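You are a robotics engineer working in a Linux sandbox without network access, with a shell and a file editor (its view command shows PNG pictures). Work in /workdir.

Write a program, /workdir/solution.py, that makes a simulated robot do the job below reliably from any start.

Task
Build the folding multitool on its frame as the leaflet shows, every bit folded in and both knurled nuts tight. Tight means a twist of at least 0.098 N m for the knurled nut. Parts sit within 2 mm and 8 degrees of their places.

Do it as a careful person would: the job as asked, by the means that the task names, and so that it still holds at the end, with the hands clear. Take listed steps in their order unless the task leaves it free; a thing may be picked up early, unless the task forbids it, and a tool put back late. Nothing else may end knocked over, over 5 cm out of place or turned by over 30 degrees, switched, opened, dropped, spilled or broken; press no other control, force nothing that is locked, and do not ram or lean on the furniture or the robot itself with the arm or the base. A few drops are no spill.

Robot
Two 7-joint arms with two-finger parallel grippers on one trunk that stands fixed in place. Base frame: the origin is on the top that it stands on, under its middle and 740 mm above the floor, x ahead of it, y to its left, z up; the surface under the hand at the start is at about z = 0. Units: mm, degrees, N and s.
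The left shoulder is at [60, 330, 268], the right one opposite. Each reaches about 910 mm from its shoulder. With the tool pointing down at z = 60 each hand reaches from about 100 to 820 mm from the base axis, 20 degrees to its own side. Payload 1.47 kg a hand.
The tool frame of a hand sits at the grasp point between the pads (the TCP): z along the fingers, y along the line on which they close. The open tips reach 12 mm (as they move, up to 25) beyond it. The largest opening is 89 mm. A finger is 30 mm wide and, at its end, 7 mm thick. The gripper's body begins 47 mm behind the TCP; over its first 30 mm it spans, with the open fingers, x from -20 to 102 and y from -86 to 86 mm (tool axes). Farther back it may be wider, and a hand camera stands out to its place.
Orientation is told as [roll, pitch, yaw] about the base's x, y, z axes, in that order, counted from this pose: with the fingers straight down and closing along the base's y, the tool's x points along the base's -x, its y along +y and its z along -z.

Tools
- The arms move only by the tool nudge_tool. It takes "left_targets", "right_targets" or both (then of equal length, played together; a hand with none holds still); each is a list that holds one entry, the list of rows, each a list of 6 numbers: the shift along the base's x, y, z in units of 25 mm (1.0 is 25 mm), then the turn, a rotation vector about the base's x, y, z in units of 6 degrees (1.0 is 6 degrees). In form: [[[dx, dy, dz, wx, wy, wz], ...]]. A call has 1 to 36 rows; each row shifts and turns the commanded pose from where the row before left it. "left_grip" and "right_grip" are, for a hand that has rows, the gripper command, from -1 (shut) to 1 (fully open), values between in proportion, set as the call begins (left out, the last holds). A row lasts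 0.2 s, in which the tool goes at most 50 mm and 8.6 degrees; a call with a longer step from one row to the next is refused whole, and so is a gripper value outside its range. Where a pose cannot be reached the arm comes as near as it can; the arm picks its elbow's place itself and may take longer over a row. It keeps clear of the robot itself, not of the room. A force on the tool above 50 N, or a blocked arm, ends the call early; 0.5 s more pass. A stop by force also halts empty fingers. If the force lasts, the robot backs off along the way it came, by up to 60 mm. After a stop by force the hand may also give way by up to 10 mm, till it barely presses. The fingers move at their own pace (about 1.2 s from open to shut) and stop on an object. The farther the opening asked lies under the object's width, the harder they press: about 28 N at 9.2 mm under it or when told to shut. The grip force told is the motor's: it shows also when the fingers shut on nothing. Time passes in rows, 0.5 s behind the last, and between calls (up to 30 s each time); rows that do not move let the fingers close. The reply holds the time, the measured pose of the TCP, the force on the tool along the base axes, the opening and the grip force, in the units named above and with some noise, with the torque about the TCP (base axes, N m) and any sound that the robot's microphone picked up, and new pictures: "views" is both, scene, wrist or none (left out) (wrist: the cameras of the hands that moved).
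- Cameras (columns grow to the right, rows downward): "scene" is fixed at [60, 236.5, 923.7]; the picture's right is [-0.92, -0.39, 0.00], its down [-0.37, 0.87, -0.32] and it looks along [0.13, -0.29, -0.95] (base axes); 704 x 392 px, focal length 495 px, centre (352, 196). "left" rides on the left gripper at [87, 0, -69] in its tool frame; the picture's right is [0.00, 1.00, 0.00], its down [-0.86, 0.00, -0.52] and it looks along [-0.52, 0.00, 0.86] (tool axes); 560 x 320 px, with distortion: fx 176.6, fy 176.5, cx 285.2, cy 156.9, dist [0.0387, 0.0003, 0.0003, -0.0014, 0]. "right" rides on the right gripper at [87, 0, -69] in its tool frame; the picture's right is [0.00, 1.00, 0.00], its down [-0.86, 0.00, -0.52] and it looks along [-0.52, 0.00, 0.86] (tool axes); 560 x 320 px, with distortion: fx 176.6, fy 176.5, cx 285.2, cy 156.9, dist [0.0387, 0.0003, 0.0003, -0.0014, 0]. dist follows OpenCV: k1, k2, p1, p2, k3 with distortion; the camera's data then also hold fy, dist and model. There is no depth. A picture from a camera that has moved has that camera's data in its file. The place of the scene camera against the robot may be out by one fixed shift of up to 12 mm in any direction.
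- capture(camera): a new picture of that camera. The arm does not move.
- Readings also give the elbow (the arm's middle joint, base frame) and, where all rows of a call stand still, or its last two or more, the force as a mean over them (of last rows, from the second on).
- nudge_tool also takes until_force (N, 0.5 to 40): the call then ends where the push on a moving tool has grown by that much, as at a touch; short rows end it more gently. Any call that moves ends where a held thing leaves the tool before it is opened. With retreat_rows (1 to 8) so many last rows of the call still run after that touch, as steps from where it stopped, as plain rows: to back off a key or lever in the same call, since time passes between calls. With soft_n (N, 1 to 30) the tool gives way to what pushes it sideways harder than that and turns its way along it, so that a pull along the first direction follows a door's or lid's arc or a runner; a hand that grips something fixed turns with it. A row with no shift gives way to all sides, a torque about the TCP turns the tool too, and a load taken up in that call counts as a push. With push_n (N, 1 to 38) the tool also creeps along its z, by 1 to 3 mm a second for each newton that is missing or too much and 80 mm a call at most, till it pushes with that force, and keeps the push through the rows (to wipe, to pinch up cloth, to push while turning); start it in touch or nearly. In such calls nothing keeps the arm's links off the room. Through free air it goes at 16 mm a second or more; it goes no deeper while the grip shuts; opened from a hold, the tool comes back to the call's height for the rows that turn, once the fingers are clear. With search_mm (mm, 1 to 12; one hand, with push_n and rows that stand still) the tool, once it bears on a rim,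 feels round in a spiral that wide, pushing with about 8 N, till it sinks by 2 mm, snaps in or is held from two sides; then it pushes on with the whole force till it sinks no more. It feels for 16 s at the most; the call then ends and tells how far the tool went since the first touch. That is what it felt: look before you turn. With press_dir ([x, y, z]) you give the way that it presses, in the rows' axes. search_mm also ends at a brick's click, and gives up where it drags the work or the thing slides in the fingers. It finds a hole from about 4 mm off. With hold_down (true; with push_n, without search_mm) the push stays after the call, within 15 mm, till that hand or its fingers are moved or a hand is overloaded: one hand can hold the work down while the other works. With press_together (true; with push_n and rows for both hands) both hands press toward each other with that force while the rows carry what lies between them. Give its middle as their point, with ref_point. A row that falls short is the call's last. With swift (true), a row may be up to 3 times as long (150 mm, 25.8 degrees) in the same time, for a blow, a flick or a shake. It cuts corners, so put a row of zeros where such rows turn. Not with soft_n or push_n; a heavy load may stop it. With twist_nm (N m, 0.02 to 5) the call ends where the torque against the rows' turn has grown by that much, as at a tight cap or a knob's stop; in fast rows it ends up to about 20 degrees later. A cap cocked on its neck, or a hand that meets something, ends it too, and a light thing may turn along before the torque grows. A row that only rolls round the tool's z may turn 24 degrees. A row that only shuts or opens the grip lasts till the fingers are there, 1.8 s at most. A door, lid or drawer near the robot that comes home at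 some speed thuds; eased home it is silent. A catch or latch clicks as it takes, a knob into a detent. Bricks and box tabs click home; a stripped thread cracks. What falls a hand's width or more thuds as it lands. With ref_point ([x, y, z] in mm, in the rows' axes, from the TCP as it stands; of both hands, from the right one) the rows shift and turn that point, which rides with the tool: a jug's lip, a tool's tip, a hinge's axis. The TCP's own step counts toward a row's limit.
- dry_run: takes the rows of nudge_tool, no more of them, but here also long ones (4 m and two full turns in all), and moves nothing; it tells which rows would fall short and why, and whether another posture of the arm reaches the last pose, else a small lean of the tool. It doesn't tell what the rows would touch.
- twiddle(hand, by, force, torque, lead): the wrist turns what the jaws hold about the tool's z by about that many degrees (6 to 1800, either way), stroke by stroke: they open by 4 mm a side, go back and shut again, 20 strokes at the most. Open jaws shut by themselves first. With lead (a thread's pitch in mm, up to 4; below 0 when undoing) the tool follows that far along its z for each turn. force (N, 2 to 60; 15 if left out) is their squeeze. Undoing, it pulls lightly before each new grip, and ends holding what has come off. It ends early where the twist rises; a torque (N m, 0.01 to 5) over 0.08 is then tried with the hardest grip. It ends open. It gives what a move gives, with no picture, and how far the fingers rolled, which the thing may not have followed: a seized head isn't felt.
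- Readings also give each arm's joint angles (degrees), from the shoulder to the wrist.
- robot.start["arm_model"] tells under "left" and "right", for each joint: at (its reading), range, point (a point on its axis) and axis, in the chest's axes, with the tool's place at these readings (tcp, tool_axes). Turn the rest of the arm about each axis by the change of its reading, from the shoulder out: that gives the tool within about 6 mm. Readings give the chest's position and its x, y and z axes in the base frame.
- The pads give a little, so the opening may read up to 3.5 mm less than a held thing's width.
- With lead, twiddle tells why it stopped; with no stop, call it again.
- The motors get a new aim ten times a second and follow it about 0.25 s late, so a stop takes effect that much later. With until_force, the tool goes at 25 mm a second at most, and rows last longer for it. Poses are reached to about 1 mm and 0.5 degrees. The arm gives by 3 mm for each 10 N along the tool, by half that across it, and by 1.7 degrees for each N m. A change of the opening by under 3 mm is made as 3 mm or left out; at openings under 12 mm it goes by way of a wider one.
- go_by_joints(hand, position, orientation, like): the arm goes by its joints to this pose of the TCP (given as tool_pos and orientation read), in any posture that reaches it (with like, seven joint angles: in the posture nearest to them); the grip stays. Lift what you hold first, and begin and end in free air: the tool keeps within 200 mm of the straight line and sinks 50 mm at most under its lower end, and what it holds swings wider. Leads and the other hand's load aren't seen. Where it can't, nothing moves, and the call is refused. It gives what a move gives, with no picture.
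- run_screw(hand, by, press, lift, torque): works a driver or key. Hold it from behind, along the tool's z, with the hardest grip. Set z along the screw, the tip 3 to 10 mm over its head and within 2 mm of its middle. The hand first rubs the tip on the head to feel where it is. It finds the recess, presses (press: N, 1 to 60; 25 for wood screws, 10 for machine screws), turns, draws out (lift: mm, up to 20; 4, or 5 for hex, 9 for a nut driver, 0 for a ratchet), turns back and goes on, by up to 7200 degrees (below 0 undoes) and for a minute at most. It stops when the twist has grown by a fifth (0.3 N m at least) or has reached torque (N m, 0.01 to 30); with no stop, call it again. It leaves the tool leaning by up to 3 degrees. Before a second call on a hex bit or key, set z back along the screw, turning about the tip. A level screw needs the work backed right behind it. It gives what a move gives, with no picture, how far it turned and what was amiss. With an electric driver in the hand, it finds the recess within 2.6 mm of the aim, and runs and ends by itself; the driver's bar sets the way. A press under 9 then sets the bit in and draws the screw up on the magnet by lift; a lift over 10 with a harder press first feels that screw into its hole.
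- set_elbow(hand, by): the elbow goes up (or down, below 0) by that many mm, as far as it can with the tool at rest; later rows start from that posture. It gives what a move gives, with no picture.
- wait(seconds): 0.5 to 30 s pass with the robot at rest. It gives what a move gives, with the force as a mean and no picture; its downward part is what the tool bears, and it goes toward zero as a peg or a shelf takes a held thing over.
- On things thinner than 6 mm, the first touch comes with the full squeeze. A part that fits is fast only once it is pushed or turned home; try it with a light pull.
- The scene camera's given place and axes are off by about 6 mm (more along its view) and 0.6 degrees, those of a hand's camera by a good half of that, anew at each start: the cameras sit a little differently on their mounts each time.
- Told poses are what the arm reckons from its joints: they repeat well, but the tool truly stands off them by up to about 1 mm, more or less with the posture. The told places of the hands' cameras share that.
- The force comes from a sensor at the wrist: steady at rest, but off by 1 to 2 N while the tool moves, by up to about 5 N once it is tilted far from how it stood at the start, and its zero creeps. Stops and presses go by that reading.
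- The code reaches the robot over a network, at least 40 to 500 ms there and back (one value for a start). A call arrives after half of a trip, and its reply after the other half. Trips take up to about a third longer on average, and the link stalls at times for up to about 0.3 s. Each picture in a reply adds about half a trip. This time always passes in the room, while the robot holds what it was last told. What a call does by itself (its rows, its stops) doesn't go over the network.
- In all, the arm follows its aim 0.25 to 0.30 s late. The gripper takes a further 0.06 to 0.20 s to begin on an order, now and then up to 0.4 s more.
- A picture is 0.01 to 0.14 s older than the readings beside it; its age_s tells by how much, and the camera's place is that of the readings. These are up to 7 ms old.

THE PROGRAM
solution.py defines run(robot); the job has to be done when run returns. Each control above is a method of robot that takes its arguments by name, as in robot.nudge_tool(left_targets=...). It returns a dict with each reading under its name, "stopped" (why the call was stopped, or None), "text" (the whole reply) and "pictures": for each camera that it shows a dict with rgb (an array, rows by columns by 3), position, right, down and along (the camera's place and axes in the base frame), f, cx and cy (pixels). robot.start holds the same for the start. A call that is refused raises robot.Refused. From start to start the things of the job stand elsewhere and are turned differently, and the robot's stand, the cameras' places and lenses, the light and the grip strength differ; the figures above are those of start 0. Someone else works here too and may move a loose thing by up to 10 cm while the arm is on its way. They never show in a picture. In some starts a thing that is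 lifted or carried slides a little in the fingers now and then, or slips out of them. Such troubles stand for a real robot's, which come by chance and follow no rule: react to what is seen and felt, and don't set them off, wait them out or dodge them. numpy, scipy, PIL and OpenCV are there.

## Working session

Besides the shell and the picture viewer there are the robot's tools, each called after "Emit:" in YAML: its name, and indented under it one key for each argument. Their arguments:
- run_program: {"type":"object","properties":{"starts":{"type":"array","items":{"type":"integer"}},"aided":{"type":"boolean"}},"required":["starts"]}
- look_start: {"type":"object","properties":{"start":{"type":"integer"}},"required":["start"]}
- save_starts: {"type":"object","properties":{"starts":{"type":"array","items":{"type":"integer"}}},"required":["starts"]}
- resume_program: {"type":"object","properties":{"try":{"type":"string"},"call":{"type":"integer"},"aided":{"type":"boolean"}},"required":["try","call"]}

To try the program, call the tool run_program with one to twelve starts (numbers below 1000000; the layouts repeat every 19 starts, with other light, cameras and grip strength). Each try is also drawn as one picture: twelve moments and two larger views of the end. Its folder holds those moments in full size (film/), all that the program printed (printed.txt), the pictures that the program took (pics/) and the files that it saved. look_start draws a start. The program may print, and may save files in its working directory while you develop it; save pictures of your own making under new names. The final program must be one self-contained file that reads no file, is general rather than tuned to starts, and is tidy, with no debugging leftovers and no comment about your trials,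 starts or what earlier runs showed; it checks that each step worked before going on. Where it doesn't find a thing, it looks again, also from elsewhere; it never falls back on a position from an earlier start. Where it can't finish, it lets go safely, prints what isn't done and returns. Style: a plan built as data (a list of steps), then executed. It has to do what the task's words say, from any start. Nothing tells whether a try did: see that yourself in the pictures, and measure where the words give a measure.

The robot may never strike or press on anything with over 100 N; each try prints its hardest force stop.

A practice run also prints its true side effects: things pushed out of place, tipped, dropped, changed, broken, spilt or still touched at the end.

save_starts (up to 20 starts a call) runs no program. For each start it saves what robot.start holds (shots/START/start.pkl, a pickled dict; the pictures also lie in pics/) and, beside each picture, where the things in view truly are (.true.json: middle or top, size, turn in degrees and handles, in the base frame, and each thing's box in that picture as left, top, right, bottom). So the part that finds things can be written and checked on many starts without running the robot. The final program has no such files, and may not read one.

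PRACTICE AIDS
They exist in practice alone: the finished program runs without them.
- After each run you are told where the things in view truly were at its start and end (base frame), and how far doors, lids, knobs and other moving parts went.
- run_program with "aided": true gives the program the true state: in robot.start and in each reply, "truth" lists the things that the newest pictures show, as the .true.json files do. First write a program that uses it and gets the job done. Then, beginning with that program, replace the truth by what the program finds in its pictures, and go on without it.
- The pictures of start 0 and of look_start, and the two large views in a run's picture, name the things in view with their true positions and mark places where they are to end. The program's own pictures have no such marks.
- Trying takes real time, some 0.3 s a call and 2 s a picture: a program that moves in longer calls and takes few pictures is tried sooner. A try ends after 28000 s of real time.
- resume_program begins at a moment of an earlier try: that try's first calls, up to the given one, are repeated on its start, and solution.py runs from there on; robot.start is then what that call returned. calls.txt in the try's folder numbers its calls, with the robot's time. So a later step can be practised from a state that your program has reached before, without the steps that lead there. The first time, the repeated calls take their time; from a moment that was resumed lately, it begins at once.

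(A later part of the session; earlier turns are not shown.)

```bash
cd /workdir && wc -l src/*.py && cat src/60_job.py
```

```text
   92 src/10_base.py
  137 src/20_view.py
  247 src/30_shape.py
  262 src/40_arm.py
  189 src/50_bench.py
  585 src/60_job.py
   75 src/70_plan.py
 1587 total


# ---------------------------------------------------------------- the skills

LEFT, RIGHT = 1, -1
LAYER = 5.0
SEATED, TIGHT, HARDEST = 0.06, 0.11, 0.16  # a nut's twists in N m; the task asks for 0.098
LEAN_BACK, LEAN_FORWARD = 55.0, -20.0  # a hand's pitches for turning a thing over

# Where a camera stands (x, y) and which way its hand is turned, to look over the table.
LOOKOUTS = {'right': [(290, 150, -90), (290, -50, -90), (290, -230, -90)], 'left': [(290, 100, 90), (290, 280, 90)]}
SECOND_LOOKOUTS = {'right': [(350, -100, 90), (350, -330, 90), (230, 60, 0), (230, -130, 0)],
                   'left': [(350, 100, -90), (350, 330, -90), (230, 170, 0)]}
# Views of the holder that tell how a camera sits on its hand: turn, height, distance short of the holder.
CALIBRATION_VIEWS = [(0, CLEAR, -37), (0, CLEAR, 55), (0, 130, 90), (90, 130, 50), (90, CLEAR, 0), (180, 130, 90),
                     (180, CLEAR, 55), (180, CLEAR, -37)]

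Grasp = namedtuple('Grasp', 'cost hand pose gap width proper room')


def alike(grasp, other, within=8):
    return (other is not None and grasp.hand is other.hand and apart(grasp.pose.origin, other.pose.origin) < within
            and abs(grasp.pose.spin - other.pose.spin) < 10 and abs(grasp.pose.tilt - other.pose.tilt) < 10)


class Job:
    def __init__(self, robot):
        self.robot, self.bench = robot, Bench()
        self.hands = [Hand(robot, 'right'), Hand(robot, 'left')]
        self.active = None
        self.planned, self.failed = None, []  # the grasp under way, and those that came to nothing
        self.bad_places = []  # where laying the held thing down has failed
        self.nuts = {}  # for each post that has a nut on it: the hand that turns it, and its place

    # ------------------------------------------------------------ getting about

    def route(self, hand, goal, gap):
        """A way to the goal that passes over everything and that the arm can follow, or None."""
        if self.active not in (None, hand):
            self.park(self.active)
        *climb, start = hand.way_up()
        end = hand.aloft(goal)
        nearest, height = min(CRAMPED, hand.outreach(start), hand.outreach(end)) - 10, max(start.origin[2], end.origin[2])
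        hubs = [[lifted(place, height)] for place in ((300, 0), (240, -hand.side * 130), (300, hand.side * 300))]
        for vias in ([], *hubs):
            way = [start, *(Pose(via, pose.spin, pose.lean) for via in vias for pose in (start, end)), end, goal]
            if all(self.bench.admits(pose, gap) and hand.outreach(pose) > nearest for pose in waypoints(way, 30, 15)[1:]):
                hindrance = hand.hindrance(*climb, *way)
                if not hindrance:
                    return climb + way
                if 'no clear posture' in hindrance:
                    break
        return None

    def travel(self, hand, goal, gap=None):
        way = self.route(hand, goal, gap or hand.gap)
        if way is None:
            raise Trouble(f'the {hand.name} arm finds no way to {goal.origin.round()}')
        self.active = hand
        hand.sweep(way[:-1], gap)
        hand.move(goal, step=25, gap=gap)

    def park(self, hand):
        rest = Pose((350, hand.side * 400, 170), hand.side * 135)
        self.active = hand
        hand.sweep(self.route(hand, rest, hand.gap) or [*hand.way_up(), rest])
        self.active = None

    def unwind(self, hand):
        if abs(hand.joints[2]) > 90:
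            self.travel(hand, Pose((350, -hand.side * 70, 170), hand.side * 90))
            hand.unwind_shoulder()

    def get_ready(self):
        """Have both hands empty and both arms in an easy posture."""
        for hand in self.hands:
            if hand.load:
                self.lay_down(hand)
            self.unwind(hand)

    def idle_hand(self):
        """The hand that is at work, with nothing in it."""
        self.get_ready()
        return self.active or self.hands[0]

    def withdraw(self):
        for hand in reversed(self.hands):
            self.park(hand)

    # ------------------------------------------------------------ looking

    def overlook(self, hand, x, y, yaw):
        self.travel(hand, hand.looking_at((x, y), yaw, 170), None if hand.load else WIDE_OPEN)
        return hand.look()

    def find_holder(self, hand):
        for x, y, yaw in [(290, y, hand.side * 90) for y in -hand.side * np.array([130, 40, 220, -50, -140])]:
            view = self.overlook(hand, x, y, yaw)
            for _, frame in HOLDER.spot(view, lifted((x, y), HOLDER_TOP), 300)[:5]:
                frame = HOLDER.search([frame.turned(angle) for angle in range(-6, 7, 2)], disc(9, 1.5), [view])
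                frame = HOLDER.fit(frame, [view], (0, 1, 2, 5))
                corners = view.project(frame.outer(lattice((-60, 60), (-20, 20))))
                if HOLDER.merit(frame, [view])[0] > 0.65 and view.shows(corners).all():
                    self.bench.holder = Frame.level(lifted(frame.origin, HOLDER_TOP), frame.yaw % 180)
                    return
        if self.bench.holder is None:
            raise Trouble('the frame and its holder are not to be seen')

    def calibrate_camera(self, hand):
        holder, views = self.bench.holder, []
        for angle, z, back in CALIBRATION_VIEWS:
            yaw = holder.yaw + (0 if hand.side > 0 else 180) + hand.side * angle
            self.travel(hand, hand.looking_at(holder.origin, yaw, z, back), WIDE_OPEN)
            views.append(hand.look())
        mount, holder = calibrate(views, holder)
        if np.sort([HOLDER.merit(holder, [view])[0] for view in views])[1] < 0.52:
            raise Trouble(f'the views of the {hand.name} camera do not agree')
        hand.mount, self.bench.holder = mount, holder

    def survey(self, lookouts, kinds):
        hands = sorted(self.hands, key=lambda hand: hand is not self.active)
        self.bench.take_stock([self.overlook(hand, *place) for hand in hands for place in lookouts[hand.name]], kinds)

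    def get_bearings(self):
        """Find the holder, learn how the cameras sit and note where the parts lie."""
        views = []
        for hand in self.hands:
            hand.mount, hand.board_colour = np.zeros(6), None
            self.find_holder(hand)
            self.calibrate_camera(hand)
            views += [self.overlook(hand, *place) for place in LOOKOUTS[hand.name]]
        self.bench.take_stock(views, KINDS.values())

    def find(self, kind):
        """The loose thing to try next for a part of this kind, looking again and from elsewhere if none is known."""
        for lookouts, least in ((LOOKOUTS, 0.4), (SECOND_LOOKOUTS, 0.3), (None, 0.15)):
            things = [thing for thing in self.bench.likely(kind) if thing.score > least]
            if things:
                return min(things, key=lambda thing: apart(thing.frame.origin, self.bench.holder.origin))
            if lookouts:
                self.survey(lookouts, [kind])
        raise Trouble(f'no {kind.name} is to be seen')

    def viewpoints(self, thing, grasp):
        """Poses near a grasp that show the thing from above and from the side."""
        hand, hover = grasp.hand, grasp.hand.aloft(grasp.pose)
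        yaw, back, pitch = hover.spin, 26 if thing.kind.shape.period else 0, 0
        if hover.tilt > 1:
            yaw, back, pitch = bearing(hover.axes[:, 2]), -15, 12
        for angle, more in ((0, 0), (0, 30), (25, 0), (-25, 0), *product((45, -45, 90, -90, 135, -135, 180), [0])):
            above = hand.aloft(hand.looking_at(thing.frame.origin, yaw + angle, CLEAR, back + more, pitch))
            if hand.outreach(above) > min(CRAMPED, hand.outreach(hover)) and self.route(hand, above, grasp.gap):
                return above, hover
        return hover.drawn_back(30), hover

    def inspect(self, thing, grasp):
        """Measure a thing and its neighbours with the hand that is to take it."""
        hand, place, views = grasp.hand, thing.frame.origin, []
        for pose in self.viewpoints(thing, grasp):
            self.travel(hand, pose, grasp.gap)
            views.append(hand.look())
        if not self.bench.measure(thing, views):
            self.bench.loose.remove(thing)
            raise Trouble(f'the {thing.kind.name} is not where it was seen')
        for kind in KINDS.values():
            for other in self.bench.likely(kind):
                if other is not thing and other.score < 1 and apart(other.body(), place).min() < 32:
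                    self.bench.measure(other, views)

    # ------------------------------------------------------------ picking up and laying down

    def stances(self, thing):
        """Ways to set the fingers: (yaw, pitch, where the thing's waist comes on the pads, extra cost).

        The hand leans to turn a thing over or to get at one near the robot; it then takes it at the pads' lowest corner.
        """
        shape, place = thing.shape, thing.frame.origin
        column = min(COLUMNS, key=lambda column: apart(column, place))
        cramped = apart(column, place) < 200
        anyway = (bearing(place - column) if cramped else self.bench.holder.yaw) + np.arange(0, 360, 15)
        yaws = [(thing.frame.yaw + 180, 0), (thing.frame.yaw, 3 * (shape.period == 360))] if shape.period else product(anyway, [0])

        def leaning(pitch, cost, shy=0.0):
            from_corner = [-np.sign(pitch) * shy, 0, shape.thick - shape.waist - 0.8]
            return pitch, [15 * np.sign(pitch), 0, 0] + turn([0, -pitch, 0]) @ from_corner, cost

        if shape.up[2] < 0:
            ways = [leaning(LEAN_BACK, 0), (0, (0, 0, 2.5), 30)]
        elif shape.up[2] == 0:
            ways = [(0, (x, 0, 3.5), 10 - x) for x in (10, 0)]
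        else:
            depths = (1.9,) if shape is NUT else (shape.waist + 0.5, shape.waist - 1.2)
            ways = [(0, (x, 0, depth), abs(x) / 3 - depth) for x, depth in product((0, -6, 6, -11, 11), depths)]
        if cramped:
            shy = 3.4 if shape.thick > 10 else 0.0
            ways += [leaning(pitch, 8 + abs(pitch) / 10 + 10 * (shape.up[2] <= 0), shy) for pitch in (-20, -32, 40, 55)]
        weight = 8 if shape.up[2] == 0 else 1
        return [(yaw, pitch, pad, weight * twist + cost) for (yaw, twist), (pitch, pad, cost) in product(yaws, ways)]

    def grasps(self, thing, before):
        """All ways to take a thing, each with its cost."""
        place, shape = thing.frame.origin, thing.shape
        obstacles = self.bench.obstacles(but=thing)
        obstacles = obstacles[apart(obstacles, place) < 200]
        for (x, width), (yaw, pitch, pad, cost), spare in product(thing.kind.holds, self.stances(thing), (11, 6)):
            waist, gap = thing.frame.outer([x, 0, -shape.waist]), width + spare
            pose = Pose.pitched(waist, yaw, pitch)
            pose = pose.shifted(-pose.axes @ pad)
            lift = max(0, self.bench.ground(waist) + 0.8 - pose.outer(hand_hull(gap))[:, 2].min())
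            pose = pose.shifted(lift * UP)
            if not self.bench.admits(pose, gap):
                continue
            room = clearance(pose.inner(obstacles), gap, width)
            up = pose.seeing(thing.frame).axes @ shape.up
            proper = x == 0 and up[2] > 0.98 and abs(up[0]) < 0.06 and (shape is not NUT or (pad[0] == 0 and lift < 1))
            cost += 2 * max(0, 4 - room) + 60 * (room < 0.8) + 15 * (x != 0) + abs(x) / 20 + 12 / spare + 2 * lift + 6 * (not proper)
            for hand in self.hands:
                grasp = Grasp(cost, hand, Pose(pose.origin, hand.spin_for(yaw, pose.origin), pose.lean), gap, width, proper, room)
                distance = hand.outreach(pose)
                if distance > CRAMPED - 30:
                    strain = distance / 100 + 15 * (distance < CRAMPED) + abs(grasp.pose.spin - hand.side * 90) / 60
                    habit = 15 * sum(alike(grasp, other) for other in self.failed) - 3 * alike(grasp, before, 30)
                    yield grasp._replace(cost=cost + strain + habit + (hand is not self.active))

    def choose_grasp(self, thing, before=None):
        refused = set()
        for grasp in sorted(self.grasps(thing, before), key=lambda grasp: grasp.cost):
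            posture = grasp.hand, round(grasp.pose.spin), round(grasp.pose.tilt)
            if posture not in refused and self.route(grasp.hand, grasp.pose, grasp.gap):
                self.planned = grasp
                return grasp
            refused.add(posture)
        self.bench.loose.remove(thing)
        raise Trouble(f'the {thing.kind.name} lies out of reach')

    def approach(self, kind):
        """Find a part and hover over it. Gives the thing and the way to take it."""
        thing = self.find(kind)
        grasp = self.choose_grasp(thing)
        for _ in range(3):
            self.inspect(thing, grasp)
            before, grasp = grasp, self.choose_grasp(thing, grasp)
            if grasp.hand is before.hand and abs(grasp.pose.spin - before.pose.spin) < 35:
                break
        return thing, grasp

    def take(self, thing, grasp):
        hand, pose, name = grasp.hand, grasp.pose, thing.kind.name
        short = pose.inner(thing.body())[:, 2].max() + 5
        self.travel(hand, hand.aloft(pose), grasp.gap)
        touched = hand.move(pose.drawn_back(short + 2), step=5, touch=6) or hand.close_in(pose, short, 0, 5)
        if pose.inner(hand.pose.origin)[2] > (1.5 if touched else 3):
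            raise Trouble(f'the fingers do not get down beside the {name}')
        if touched:
            hand.move(hand.aim.shifted(1.0 * UP))
        hand.grip(0)
        if hand.gap < 2:
            raise Trouble(f'the fingers missed the {name}')
        seat = hand.pose.seeing(thing.frame)
        if grasp.proper:
            seat = Frame.level(seat.outer(-thing.shape.waist * UP) * [1, 0, 1] + thing.shape.waist * UP, seat.yaw)
        if hand.move(hand.aim.drawn_back(3), step=1.5, touch=6) and hand.gap > 2:
            self.bench.loose.remove(thing)
            raise Trouble(f'what was taken for the {name} does not lift')
        hand.load = Thing(thing.kind, seat, shape=thing.shape)
        self.bench.remove(thing)
        hand.rise()
        self.planned = None

    def pick(self, kind):
        """Take a part so that it sits right for fitting; one that does not is first laid down in the open."""
        for _ in range(7):
            self.get_ready()
            thing, grasp = self.approach(kind)
            self.take(thing, grasp)
            if grasp.proper and abs(grasp.hand.gap - grasp.width) < 1.8:
                return grasp.hand
            self.lay_down(grasp.hand)
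        raise Trouble(f'the {kind.name} does not sit right in the fingers')

    def let_go(self, hand):
        """Open the fingers, a little higher if they have touched, since their tips reach out as they open."""
        if not hand.on_aim:
            hand.move(hand.aim.shifted(1.2 * UP))
        hand.load = None
        hand.grip(min(hand.gap + 8, WIDE_OPEN))
        hand.rise()

    def resting_poses(self, hand):
        """Poses that set the held thing down in the open, turned as far toward the right way up as the hand can lean."""
        held = hand.load
        up = held.frame.axes @ held.shape.up
        askew = np.degrees(np.arctan2(up[0], up[2]))
        pitch = wrap(180 - askew) if abs(askew) > 150 else np.clip(-askew, LEAN_FORWARD, LEAN_BACK)
        body, obstacles = held.body(), self.bench.obstacles()
        for place, angle in product(self.bench.free_places()[:20], (0, 180, 45 * hand.side, -45 * hand.side)):
            yaw = self.bench.holder.yaw + 90 - hand.side * 90 + angle
            pose = Pose.pitched(place, hand.spin_for(yaw, place), pitch)
            pose = pose.shifted(lifted(place - pose.outer((body.min(0) + body.max(0)) / 2), hand.overhang(pose) + 1.2))
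            untried = all(apart(pose.origin, other) > 25 for other in self.bad_places)
            if untried and clearance(pose.inner(obstacles), hand.gap + 8, 0) > 5:
                yield pose

    def lay_down(self, hand):
        self.unwind(hand)
        held = hand.load
        pose = next((pose for pose in self.resting_poses(hand) if self.route(hand, pose, hand.gap)), None)
        if pose is None:
            raise Trouble(f'there is no room to lay the {held.kind.name} down')
        self.bad_places.append(pose.origin)
        self.travel(hand, pose.shifted(8 * UP))
        hand.move(pose, step=1.0, touch=3)
        self.bad_places.clear()
        lying = hand.pose.carrying(held.frame)
        up = lying.axes @ held.shape.up
        shape = min(held.kind.shapes, key=lambda shape: abs(shape.up[2] - up[2]))
        frame = Frame.level(lifted(lying.origin, BOARD_TOP + shape.thick), lying.yaw if shape.up[2] else bearing(up))
        self.bench.loose.append(Thing(held.kind, frame, 2.0, shape))
        self.let_go(hand)

    # ------------------------------------------------------------ fitting

    def sight_post(self, hand, side, yaw):
        """Look at a post from straight above. Gives its tip and the view."""
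        for _ in range(2):
            self.travel(hand, hand.looking_at(self.bench.post(side), yaw))
            view = hand.look()
            holder = HOLDER.search([self.bench.holder], disc(4, 0.8), [view])
            guess = Frame.level(self.bench.post(side) + holder.origin - self.bench.holder.origin, 0)
            post = POST.fit(POST.search([guess], disc(2, 0.4), [view]), [view], (0, 1))
            if HOLDER.merit(holder, [view])[0] > 0.35:
                if apart(holder.origin, self.bench.holder.origin) > 1.5:
                    self.bench.holder = holder
                return post.origin, view
            self.find_holder(hand)
        raise Trouble('the post is not where it was')

    def check_seat(self, hand, view):
        """See that the held part has not slid in the fingers."""
        held = hand.load
        expected = hand.pose.carrying(held.frame)
        turns = [expected.turned(angle) for angle in (range(-9, 10, 3) if held.shape.period == 360 else [0])]
        near, far = (held.shape.search(turns, np.outer(np.arange(-span, span + 0.1, 0.4), hand.pose.axes[:, 0]), [view])
                     for span in (1.2, 8))
        if held.shape.merit(far, [view])[0] > held.shape.merit(near, [view])[0] + 0.1:
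            raise Trouble(f'the {held.kind.name} has slid in the fingers')
        seen = held.shape.fit(near, [view], (0, 1, 5) if held.shape.period else (0, 1))
        if held.shape.period == 360:
            held.frame = held.frame.turned(expected.seeing(seen).yaw)
        return seen

    def aim_at_post(self, hand, side):
        """The pose that has the held part's foot on the tip of its post (side 0: of both), or the empty fingers' tips."""
        held = hand.load

        def hand_yaw(axis):
            if held and held.shape.period == 360:
                return axis + 90 + 90 * side - held.frame.yaw
            return axis + 90 - 90 * hand.side

        tips = []
        for post in [side] if side else [-hand.side, hand.side]:
            tip, view = self.sight_post(hand, post, hand_yaw(self.bench.holder.yaw))
            if held:
                self.check_seat(hand, view)
            tips.append(tip)
        axis = self.bench.holder.yaw if side else bearing((tips[1] - tips[0]) * hand.side)
        pose = Pose(np.mean(tips, 0), hand.spin_for(hand_yaw(axis), tips[0]))
        return pose.shifted(-pose.axes @ held.frame.outer(-held.shape.thick * UP)) if held else pose

    def lower_onto_post(self, hand, side, depth):
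        """Lower the held part till it is that far down the post. Gives the pose at the tip and the force in free air."""
        for _ in range(3):
            pose = self.aim_at_post(hand, side)
            self.travel(hand, pose.drawn_back(6))
            unloaded = hand.sideways_force()
            hand.close_in(pose, 6, -5, 5)
            hand.work_down(pose.origin[2] - depth - 0.9)
            if hand.pose.origin[2] < pose.origin[2] - depth + 0.2:
                return pose, unloaded
            hand.move(hand.aim.shifted(5 * UP), step=2.5)
        raise Trouble(f'the {hand.load.kind.name} does not go onto the post')

    def feel_height(self, hand, pose, gap, lowest):
        """Come down with the finger tips that far apart; gives the height at which they touch."""
        self.travel(hand, pose.at_height(CLEAR), gap)
        hand.close_in(pose.at_height(lowest), CLEAR - lowest, 0, 5)
        height = hand.pose.origin[2]
        hand.rise()
        return height

    def slide_home(self, hand, z, unloaded):
        """Slide the held part down its post and let go of it just short of the height z of the finger tips."""
        hand.work_down(z + 5, 1.6)
        hand.work_down(z + 1.2)
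        if hand.pose.origin[2] > z + 3:
            raise Trouble(f'the {hand.load.kind.name} jams on the post')
        if hand.pose.origin[2] < z + 0.7 or not hand.on_aim:
            hand.move(hand.aim.at_height(z + 1.4))
        hand.ease(unloaded)
        self.let_go(hand)

    def thread(self, name, side, level):
        """Put a part on its post and slide it down to its level."""
        kind, foot = KINDS[name], HOLDER_TOP + level * LAYER
        hand = self.pick(kind)
        try:
            pose, unloaded = self.lower_onto_post(hand, side, 3)
            self.slide_home(hand, pose.origin[2] + foot - POST_TOP, unloaded)
        except Dropped:
            if apart(hand.pose.origin, self.bench.post(side)) > 15:
                raise
            hand.load = None
            hand.rise()
            top = self.feel_height(hand, self.aim_at_post(hand, side), 8.5, foot + 1)
            if abs(top - foot - kind.shape.thick) > 1.5:
                raise
        self.bench.missing[kind] -= 1
        self.bench.stack_top = foot + kind.shape.thick

    def sight_bit(self, hand, shape, folded):
        """The frame of the topmost bit, which is near the given one if it is folded in."""
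        self.travel(hand, hand.looking_at(self.bench.holder.origin, hand.aim.spin, back=30), 25)
        view = hand.look()
        for turns in (range(-24, 25), range(-180, 180, 2)):
            frames = [folded.turned(angle).moved([0, 0, 0, 0, droop, 0]) for angle in turns for droop in (0, 5)]
            seen = shape.fit(shape.search(frames, disc(1.2, 0.6), [view]), [view])
            if shape.merit(seen, [view])[0] > 0.35:
                return seen
        raise Trouble('the bit is not to be seen on its post')

    def straighten(self, name, side):
        """See that the topmost bit points at the other post; else lift it a little, so that its tip is free, and swing it in."""
        hand, kind = self.idle_hand(), KINDS[name]
        folded = Frame.level(lifted(self.bench.post(side), self.bench.stack_top), self.bench.holder.yaw + 90 + 90 * side)
        seen = self.sight_bit(hand, kind.shape, folded)
        skew = wrap(seen.yaw - folded.yaw)
        if abs(skew) < 2.8:
            return
        place = lifted(seen.origin, self.bench.stack_top - LAYER + 1.2)
        pose = Pose(place, hand.spin_for(self.bench.holder.yaw + 90 - 90 * hand.side, place) + skew)
        self.travel(hand, pose.at_height(CLEAR), 25)
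        unloaded = hand.sideways_force()
        if hand.close_in(pose, CLEAR - place[2], 0, 5):
            raise Trouble(f'the fingers met something beside the {name}')
        hand.grip(0)
        hand.move(hand.aim.shifted(5 * UP), step=1.0, touch=10)
        hand.move(Pose(hand.aim.origin, hand.aim.spin - skew))
        hand.work_down(place[2] + 0.6)
        hand.ease(unloaded)
        self.let_go(hand)
        if abs(wrap(self.sight_bit(hand, kind.shape, folded).yaw - folded.yaw)) > 2.8:
            raise Trouble(f'the {name} is not folded in')

    def fold_in(self):
        """Square the bits up between the fingers."""
        hand = self.idle_hand()
        pose = self.aim_at_post(hand, 0).at_height(HOLDER_TOP + 2)
        self.travel(hand, pose.at_height(self.bench.stack_top + 6), 60)
        if hand.move(pose, step=2, touch=5):
            raise Trouble('something lies beside the bits')
        hand.grip(0)
        folded = hand.gap < 8
        self.let_go(hand)
        if not folded:
            raise Trouble('a bit sticks out')

    def start_nut(self, side):
        """Set a nut on a post and give it its first turns."""
        kind = KINDS['nut']
        hand = self.pick(kind)
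        post = self.lower_onto_post(hand, side, 1.0)[0].carrying(hand.load.frame).origin
        hand.load = None
        self.nuts[side] = hand, post
        self.bench.missing[kind] -= 1
        hand.twiddle(540, SEATED)
        self.let_go(hand)

    def straddle_nut(self, hand, post, z):
        pose = Pose(lifted(post, z), hand.spin_for(self.bench.holder.yaw + 90 - 90 * hand.side, post))
        self.travel(hand, pose.at_height(CLEAR), 26)
        if hand.close_in(pose, CLEAR - z, 0, 5):
            raise Trouble('the fingers meet something beside the nut')

    def turn_nut(self, side, z, angle, twist):
        """Turn a nut, beginning with the finger tips at the height z. The hand settles on the nut, which tells its place."""
        hand, post = self.nuts[side]
        hand.move(Pose(lifted(post, z), hand.aim.spin), step=3)
        stop = hand.twiddle(angle, twist)
        self.nuts[side] = hand, (post + hand.pose.origin) / 2
        return stop

    def nut_height(self, side):
        """How far a nut stands above its seat, by touch."""
        hand, post = self.nuts[side]
        proud = self.feel_height(hand, Pose(post, hand.aim.spin), 0.1, POST_TOP + 1) - self.bench.stack_top - NUT.thick
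        if proud < -1.8:
            del self.nuts[side]
            self.bench.missing[KINDS['nut']] += 1
            raise Dropped(KINDS['nut'])
        return proud

    def tighten(self, side):
        """Run a nut down, turn it as hard as the fingers can, and test its twist and its height."""
        def resists(angle, twist):
            return 'torque' in self.turn_nut(side, self.bench.stack_top + 2.2 + THREAD_PITCH * angle / 360, angle, twist)

        if side not in self.nuts:
            self.start_nut(side)
        hand, post = self.nuts[side]
        self.straddle_nut(hand, post, self.bench.stack_top + 4)
        tight = any(resists(540, SEATED) for _ in range(6))
        if tight:
            resists(90, HARDEST)
            tight = resists(45, TIGHT)
        self.let_go(hand)
        if self.nut_height(side) > 1.5 or not tight:
            raise Trouble('the nut does not come tight')

    def check_bits(self):
        """See from above that no bit shows beside the plate. What glare feigns in one view is gone in the other."""
        hand, holder = self.idle_hand(), self.bench.holder

        def shows(edge, back):
            self.travel(hand, hand.looking_at(holder.outer([0, 7 * edge, 0]), holder.yaw + 90 - 90 * hand.side, back=back), 25)
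            return protrusion(hand.look(), holder, edge, self.bench.stack_top - PLATE.thick - LAYER / 2) > 1.0

        if any(shows(edge, 22) and shows(edge, 38) for edge in (-1, 1)):
            raise Unfolded('a bit sticks out beside the plate')

    def unscrew(self, side):
        """Take a nut off its post and lay it down."""
        if side not in self.nuts:
            return
        kind, (hand, post) = KINDS['nut'], self.nuts[side]
        z = self.bench.stack_top + self.nut_height(side) + 2.2
        self.straddle_nut(hand, post, z)
        for turns in range(9):
            if 'come off' in self.turn_nut(side, min(z + turns * THREAD_PITCH, POST_TOP + 0.5), -360, 2 * HARDEST):
                break
        else:
            raise Trouble('the nut does not come off')
        del self.nuts[side]
        self.bench.missing[kind] += 1
        hand.load = Thing(kind, Frame.level((NUT.thick - 1.5) * UP, 0))
        hand.rise()
        self.lay_down(hand)

    def lift_plate(self):
        """Take the plate off the posts and lay it down."""
        hand, kind = self.idle_hand(), KINDS['plate']
        if self.bench.missing[kind]:
            return
        pose = self.aim_at_post(hand, 0).at_height(self.bench.stack_top - 3)
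        self.travel(hand, pose.at_height(CLEAR), 27)
        if hand.close_in(pose, CLEAR - pose.origin[2], 0, 5):
            raise Trouble('the fingers meet something beside the plate')
        hand.grip(0)
        if hand.move(hand.aim.at_height(POST_TOP + 3), step=1.0, touch=6) or hand.gap < 12:
            raise Trouble('the plate does not come off the posts')
        hand.load = Thing(kind, Frame.level(3 * UP, 0))
        self.bench.missing[kind] += 1
        self.bench.stack_top -= PLATE.thick
        hand.rise()
        self.lay_down(hand)

    # ------------------------------------------------------------ mending

    def recover(self, trouble):
        """Leave the working hand empty and clear of everything."""
        hand = self.active
        if self.planned:
            self.failed.append(self.planned)
            self.planned = None
        if hand is None:
            return
        if isinstance(trouble, Dropped):
            hand.load = None
            hand.rise()
            self.survey(LOOKOUTS, [trouble.kind])
        elif hand.load:
            hand.rise()
            self.lay_down(hand)
        else:
            self.let_go(hand)
```

```bash
cd /workdir && cat src/70_plan.py && cat src/10_base.py && cat dev/exp12.py && cat dev/build.sh
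```

```text
# ---------------------------------------------------------------- the plan

# Nothing can follow a vital step that fails. A check's remedy lists the steps that put right what it finds.
Step = namedtuple('Step', 'words skill arguments vital remedy tries', defaults=[(), True, (), 8])
POSTS = {LEFT: 'left', RIGHT: 'right'}
LEAFLET = [('blue', LEFT), ('green', RIGHT), ('red', LEFT), ('purple', RIGHT), ('orange', LEFT)]  # from the frame up


def make_plan():
    stack, nuts_on, nuts_off = [], [], []
    for level, (colour, side) in enumerate(LEAFLET):
        stack += [Step(f'put the {colour} bit on the {POSTS[side]} post', Job.thread, (f'{colour} bit', side, level)),
                  Step(f'fold the {colour} bit in', Job.straighten, (f'{colour} bit', side)),
                  Step(f'put a spacer on the {POSTS[-side]} post', Job.thread, ('spacer', -side, level))]
    for side, name in POSTS.items():
        nuts_on += [Step(f'start a nut on the {name} post', Job.start_nut, (side,), vital=False),
                    Step(f'tighten the {name} nut', Job.tighten, (side,), vital=False)]
        nuts_off += [Step(f'unscrew the {name} nut', Job.unscrew, (side,))]
    cover = [Step('square the bits up', Job.fold_in),
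             Step('put the side plate on both posts', Job.thread, ('plate', 0, len(LEAFLET)))]
    cover_anew = [Step('lift the side plate off', Job.lift_plate), *cover]
    check = Step('have every bit folded in under the plate', Job.check_bits, vital=False, remedy=cover_anew, tries=3)
    return [Step('clear the view', Job.withdraw), Step('find the frame and the parts', Job.get_bearings),
            *stack, *cover, check, *nuts_on,
            check._replace(words='have every bit still folded in', remedy=[*nuts_off, *cover_anew, check, *nuts_on]),
            Step('take the hands away', Job.withdraw)]


def attempt(job, action, *arguments):
    """Do something; give the trouble that it met, if any."""
    try:
        action(job, *arguments)
    except (Trouble, job.robot.Refused) as trouble:
        return trouble
    return None


def carry_out(job, step):
    """Try a step till it works. Gives the steps that stay undone."""
    trouble, undone = None, []
    for _ in range(step.tries):
        if isinstance(trouble, Unfolded):
            undone = execute(job, step.remedy)
            if any(other.vital for other in undone):
                break
        trouble = mishap = attempt(job, step.skill, *step.arguments)
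        if trouble is None:
            return undone
        print(f'{step.words}: {trouble}')
        while isinstance(mishap := attempt(job, Job.recover, mishap), Dropped):
            print(f'{step.words}: {mishap}')
    return [*undone, step]


def execute(job, steps):
    """Carry out steps in their order. Gives those that stay undone."""
    undone = []
    for index, step in enumerate(steps):
        undone += carry_out(job, step)
        if any(other.vital for other in undone):
            return undone + steps[index + 1:]
    return undone


def run(robot):
    job = Job(robot)
    undone = execute(job, make_plan())
    if undone:
        attempt(job, Job.get_ready)
        attempt(job, Job.withdraw)
        print('Not done: ' + '; '.join(dict.fromkeys(step.words for step in undone)))
    else:
        print('The multitool is built, with every bit folded in and both nuts tight.')
from collections import namedtuple
from functools import cached_property
from itertools import product

import cv2
import numpy as np
from numpy.lib.stride_tricks import sliding_window_view
from scipy.ndimage import median_filter
from scipy.optimize import least_squares
from scipy.spatial.transform import Rotation

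# Lengths are in mm, angles in degrees, places in the robot's base frame.
UP = np.array([0.0, 0.0, 1.0])


# ---------------------------------------------------------------- geometry

def turn(vector):
    return Rotation.from_rotvec(np.array(vector, float), degrees=True).as_matrix()


def rotvec(matrix):
    return Rotation.from_matrix(matrix).as_rotvec(degrees=True)


def wrap(angle, period=360.0):
    return (angle + period / 2) % period - period / 2


def heading(yaw):
    return np.array([np.cos(np.radians(yaw)), np.sin(np.radians(yaw)), 0.0])


def bearing(vector):
    return float(np.degrees(np.arctan2(vector[1], vector[0])))


def apart(a, b):
    """Distance between places, seen from above."""
    return np.linalg.norm((np.asarray(a) - np.asarray(b))[..., :2], axis=-1)


def lifted(place, z):
    return np.array([place[0], place[1], z], float)


def lattice(xs, ys):
    return np.stack(np.meshgrid(xs, ys, [0.0], indexing='ij'), -1)[:, :, 0]


def disc(radius, step):
    span = step * np.arange(-(radius // step), radius // step + 1)
    points = lattice(span, span).reshape(-1, 3)
    return points[apart(points, 0) <= radius + step / 2]


class Frame:
    """A place and an attitude."""

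    def __init__(self, origin, axes):
        self.origin, self.axes = np.array(origin, float), axes

    @classmethod
    def level(cls, origin, yaw):
        return cls(origin, turn(UP * yaw))

    @property
    def yaw(self):
        return bearing(self.axes[:, 0])

    @property
    def tilt(self):
        return float(np.degrees(np.arccos(np.clip(self.axes[2, 2], -1, 1))))

    def outer(self, points):
        return self.origin + np.asarray(points, float) @ self.axes.T

    def inner(self, points):
        return (np.asarray(points, float) - self.origin) @ self.axes

    def moved(self, by):
        """Shifted by by[:3] and turned by by[3:], both in the frame's own axes."""
        return Frame(self.outer(by[:3]), self.axes @ turn(by[3:]))

    def turned(self, angle):
        return self.moved([0, 0, 0, 0, 0, angle])

    def carrying(self, other):
        return Frame(self.outer(other.origin), self.axes @ other.axes)

    def seeing(self, other):
        return Frame(self.inner(other.origin), self.axes.T @ other.axes)

SAB = {}
def skew_bit(job, name, side, angle):
    hand = job.active
    place = lifted(job.sight_post(hand, side, hand.aim.spin)[0], job.bench.stack_top - LAYER + 1.2)
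    pose = Pose(place, hand.spin_for(job.bench.holder.yaw + 90 - 90 * hand.side, place))
    job.travel(hand, pose.at_height(CLEAR), 25); unloaded = hand.sideways_force()
    hand.close_in(pose, CLEAR - place[2], 0, 5); hand.grip(0)
    hand.move(hand.aim.shifted(2 * UP), step=1.0, touch=10); hand.move(Pose(hand.aim.origin, hand.aim.spin + angle))
    hand.work_down(place[2] + 0.6); hand.ease(unloaded); job.let_go(hand)
@hook(Job, '__init__')
def _(old, j, robot):
    old(j, robot); rng = np.random.default_rng(int(np.asarray(robot.start['pictures']['left']['rgb']).sum()))
    SAB.update(name=str(rng.choice(['orange bit', 'orange bit', 'purple bit'])), angle=float(rng.choice([8, 9, 11, 16, 28]) * rng.choice([-1, 1])), late=bool(rng.random() < 0.65), folds=0, checks=0)
    log('SABOTAGE', SAB); print(SAB)
@hook(Job, 'straighten')
def straighten(old, j, name, side):
    old(j, name, side)
    if name == SAB['name']: skew_bit(j, name, side, SAB['angle'])
@hook(Job, 'fold_in')
def _(old, j):
    SAB['folds'] += 1
    if SAB['folds'] > 1: old(j)
@hook(Job, 'check_bits')
def _(old, j):
    SAB['checks'] += 1
    try: old(j)
    except Unfolded:
        if SAB['checks'] > 1 or not SAB['late']: raise
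#!/bin/bash
cd /workdir; cat src/*.py > /tmp/sol.py
for f in "$@"; do cat dev/$f.py >> /tmp/sol.py; done
python3 -m py_compile /tmp/sol.py && cp /tmp/sol.py solution.py; python3 -m pyflakes /tmp/sol.py 2>/dev/null | grep -v "redefinition"
```

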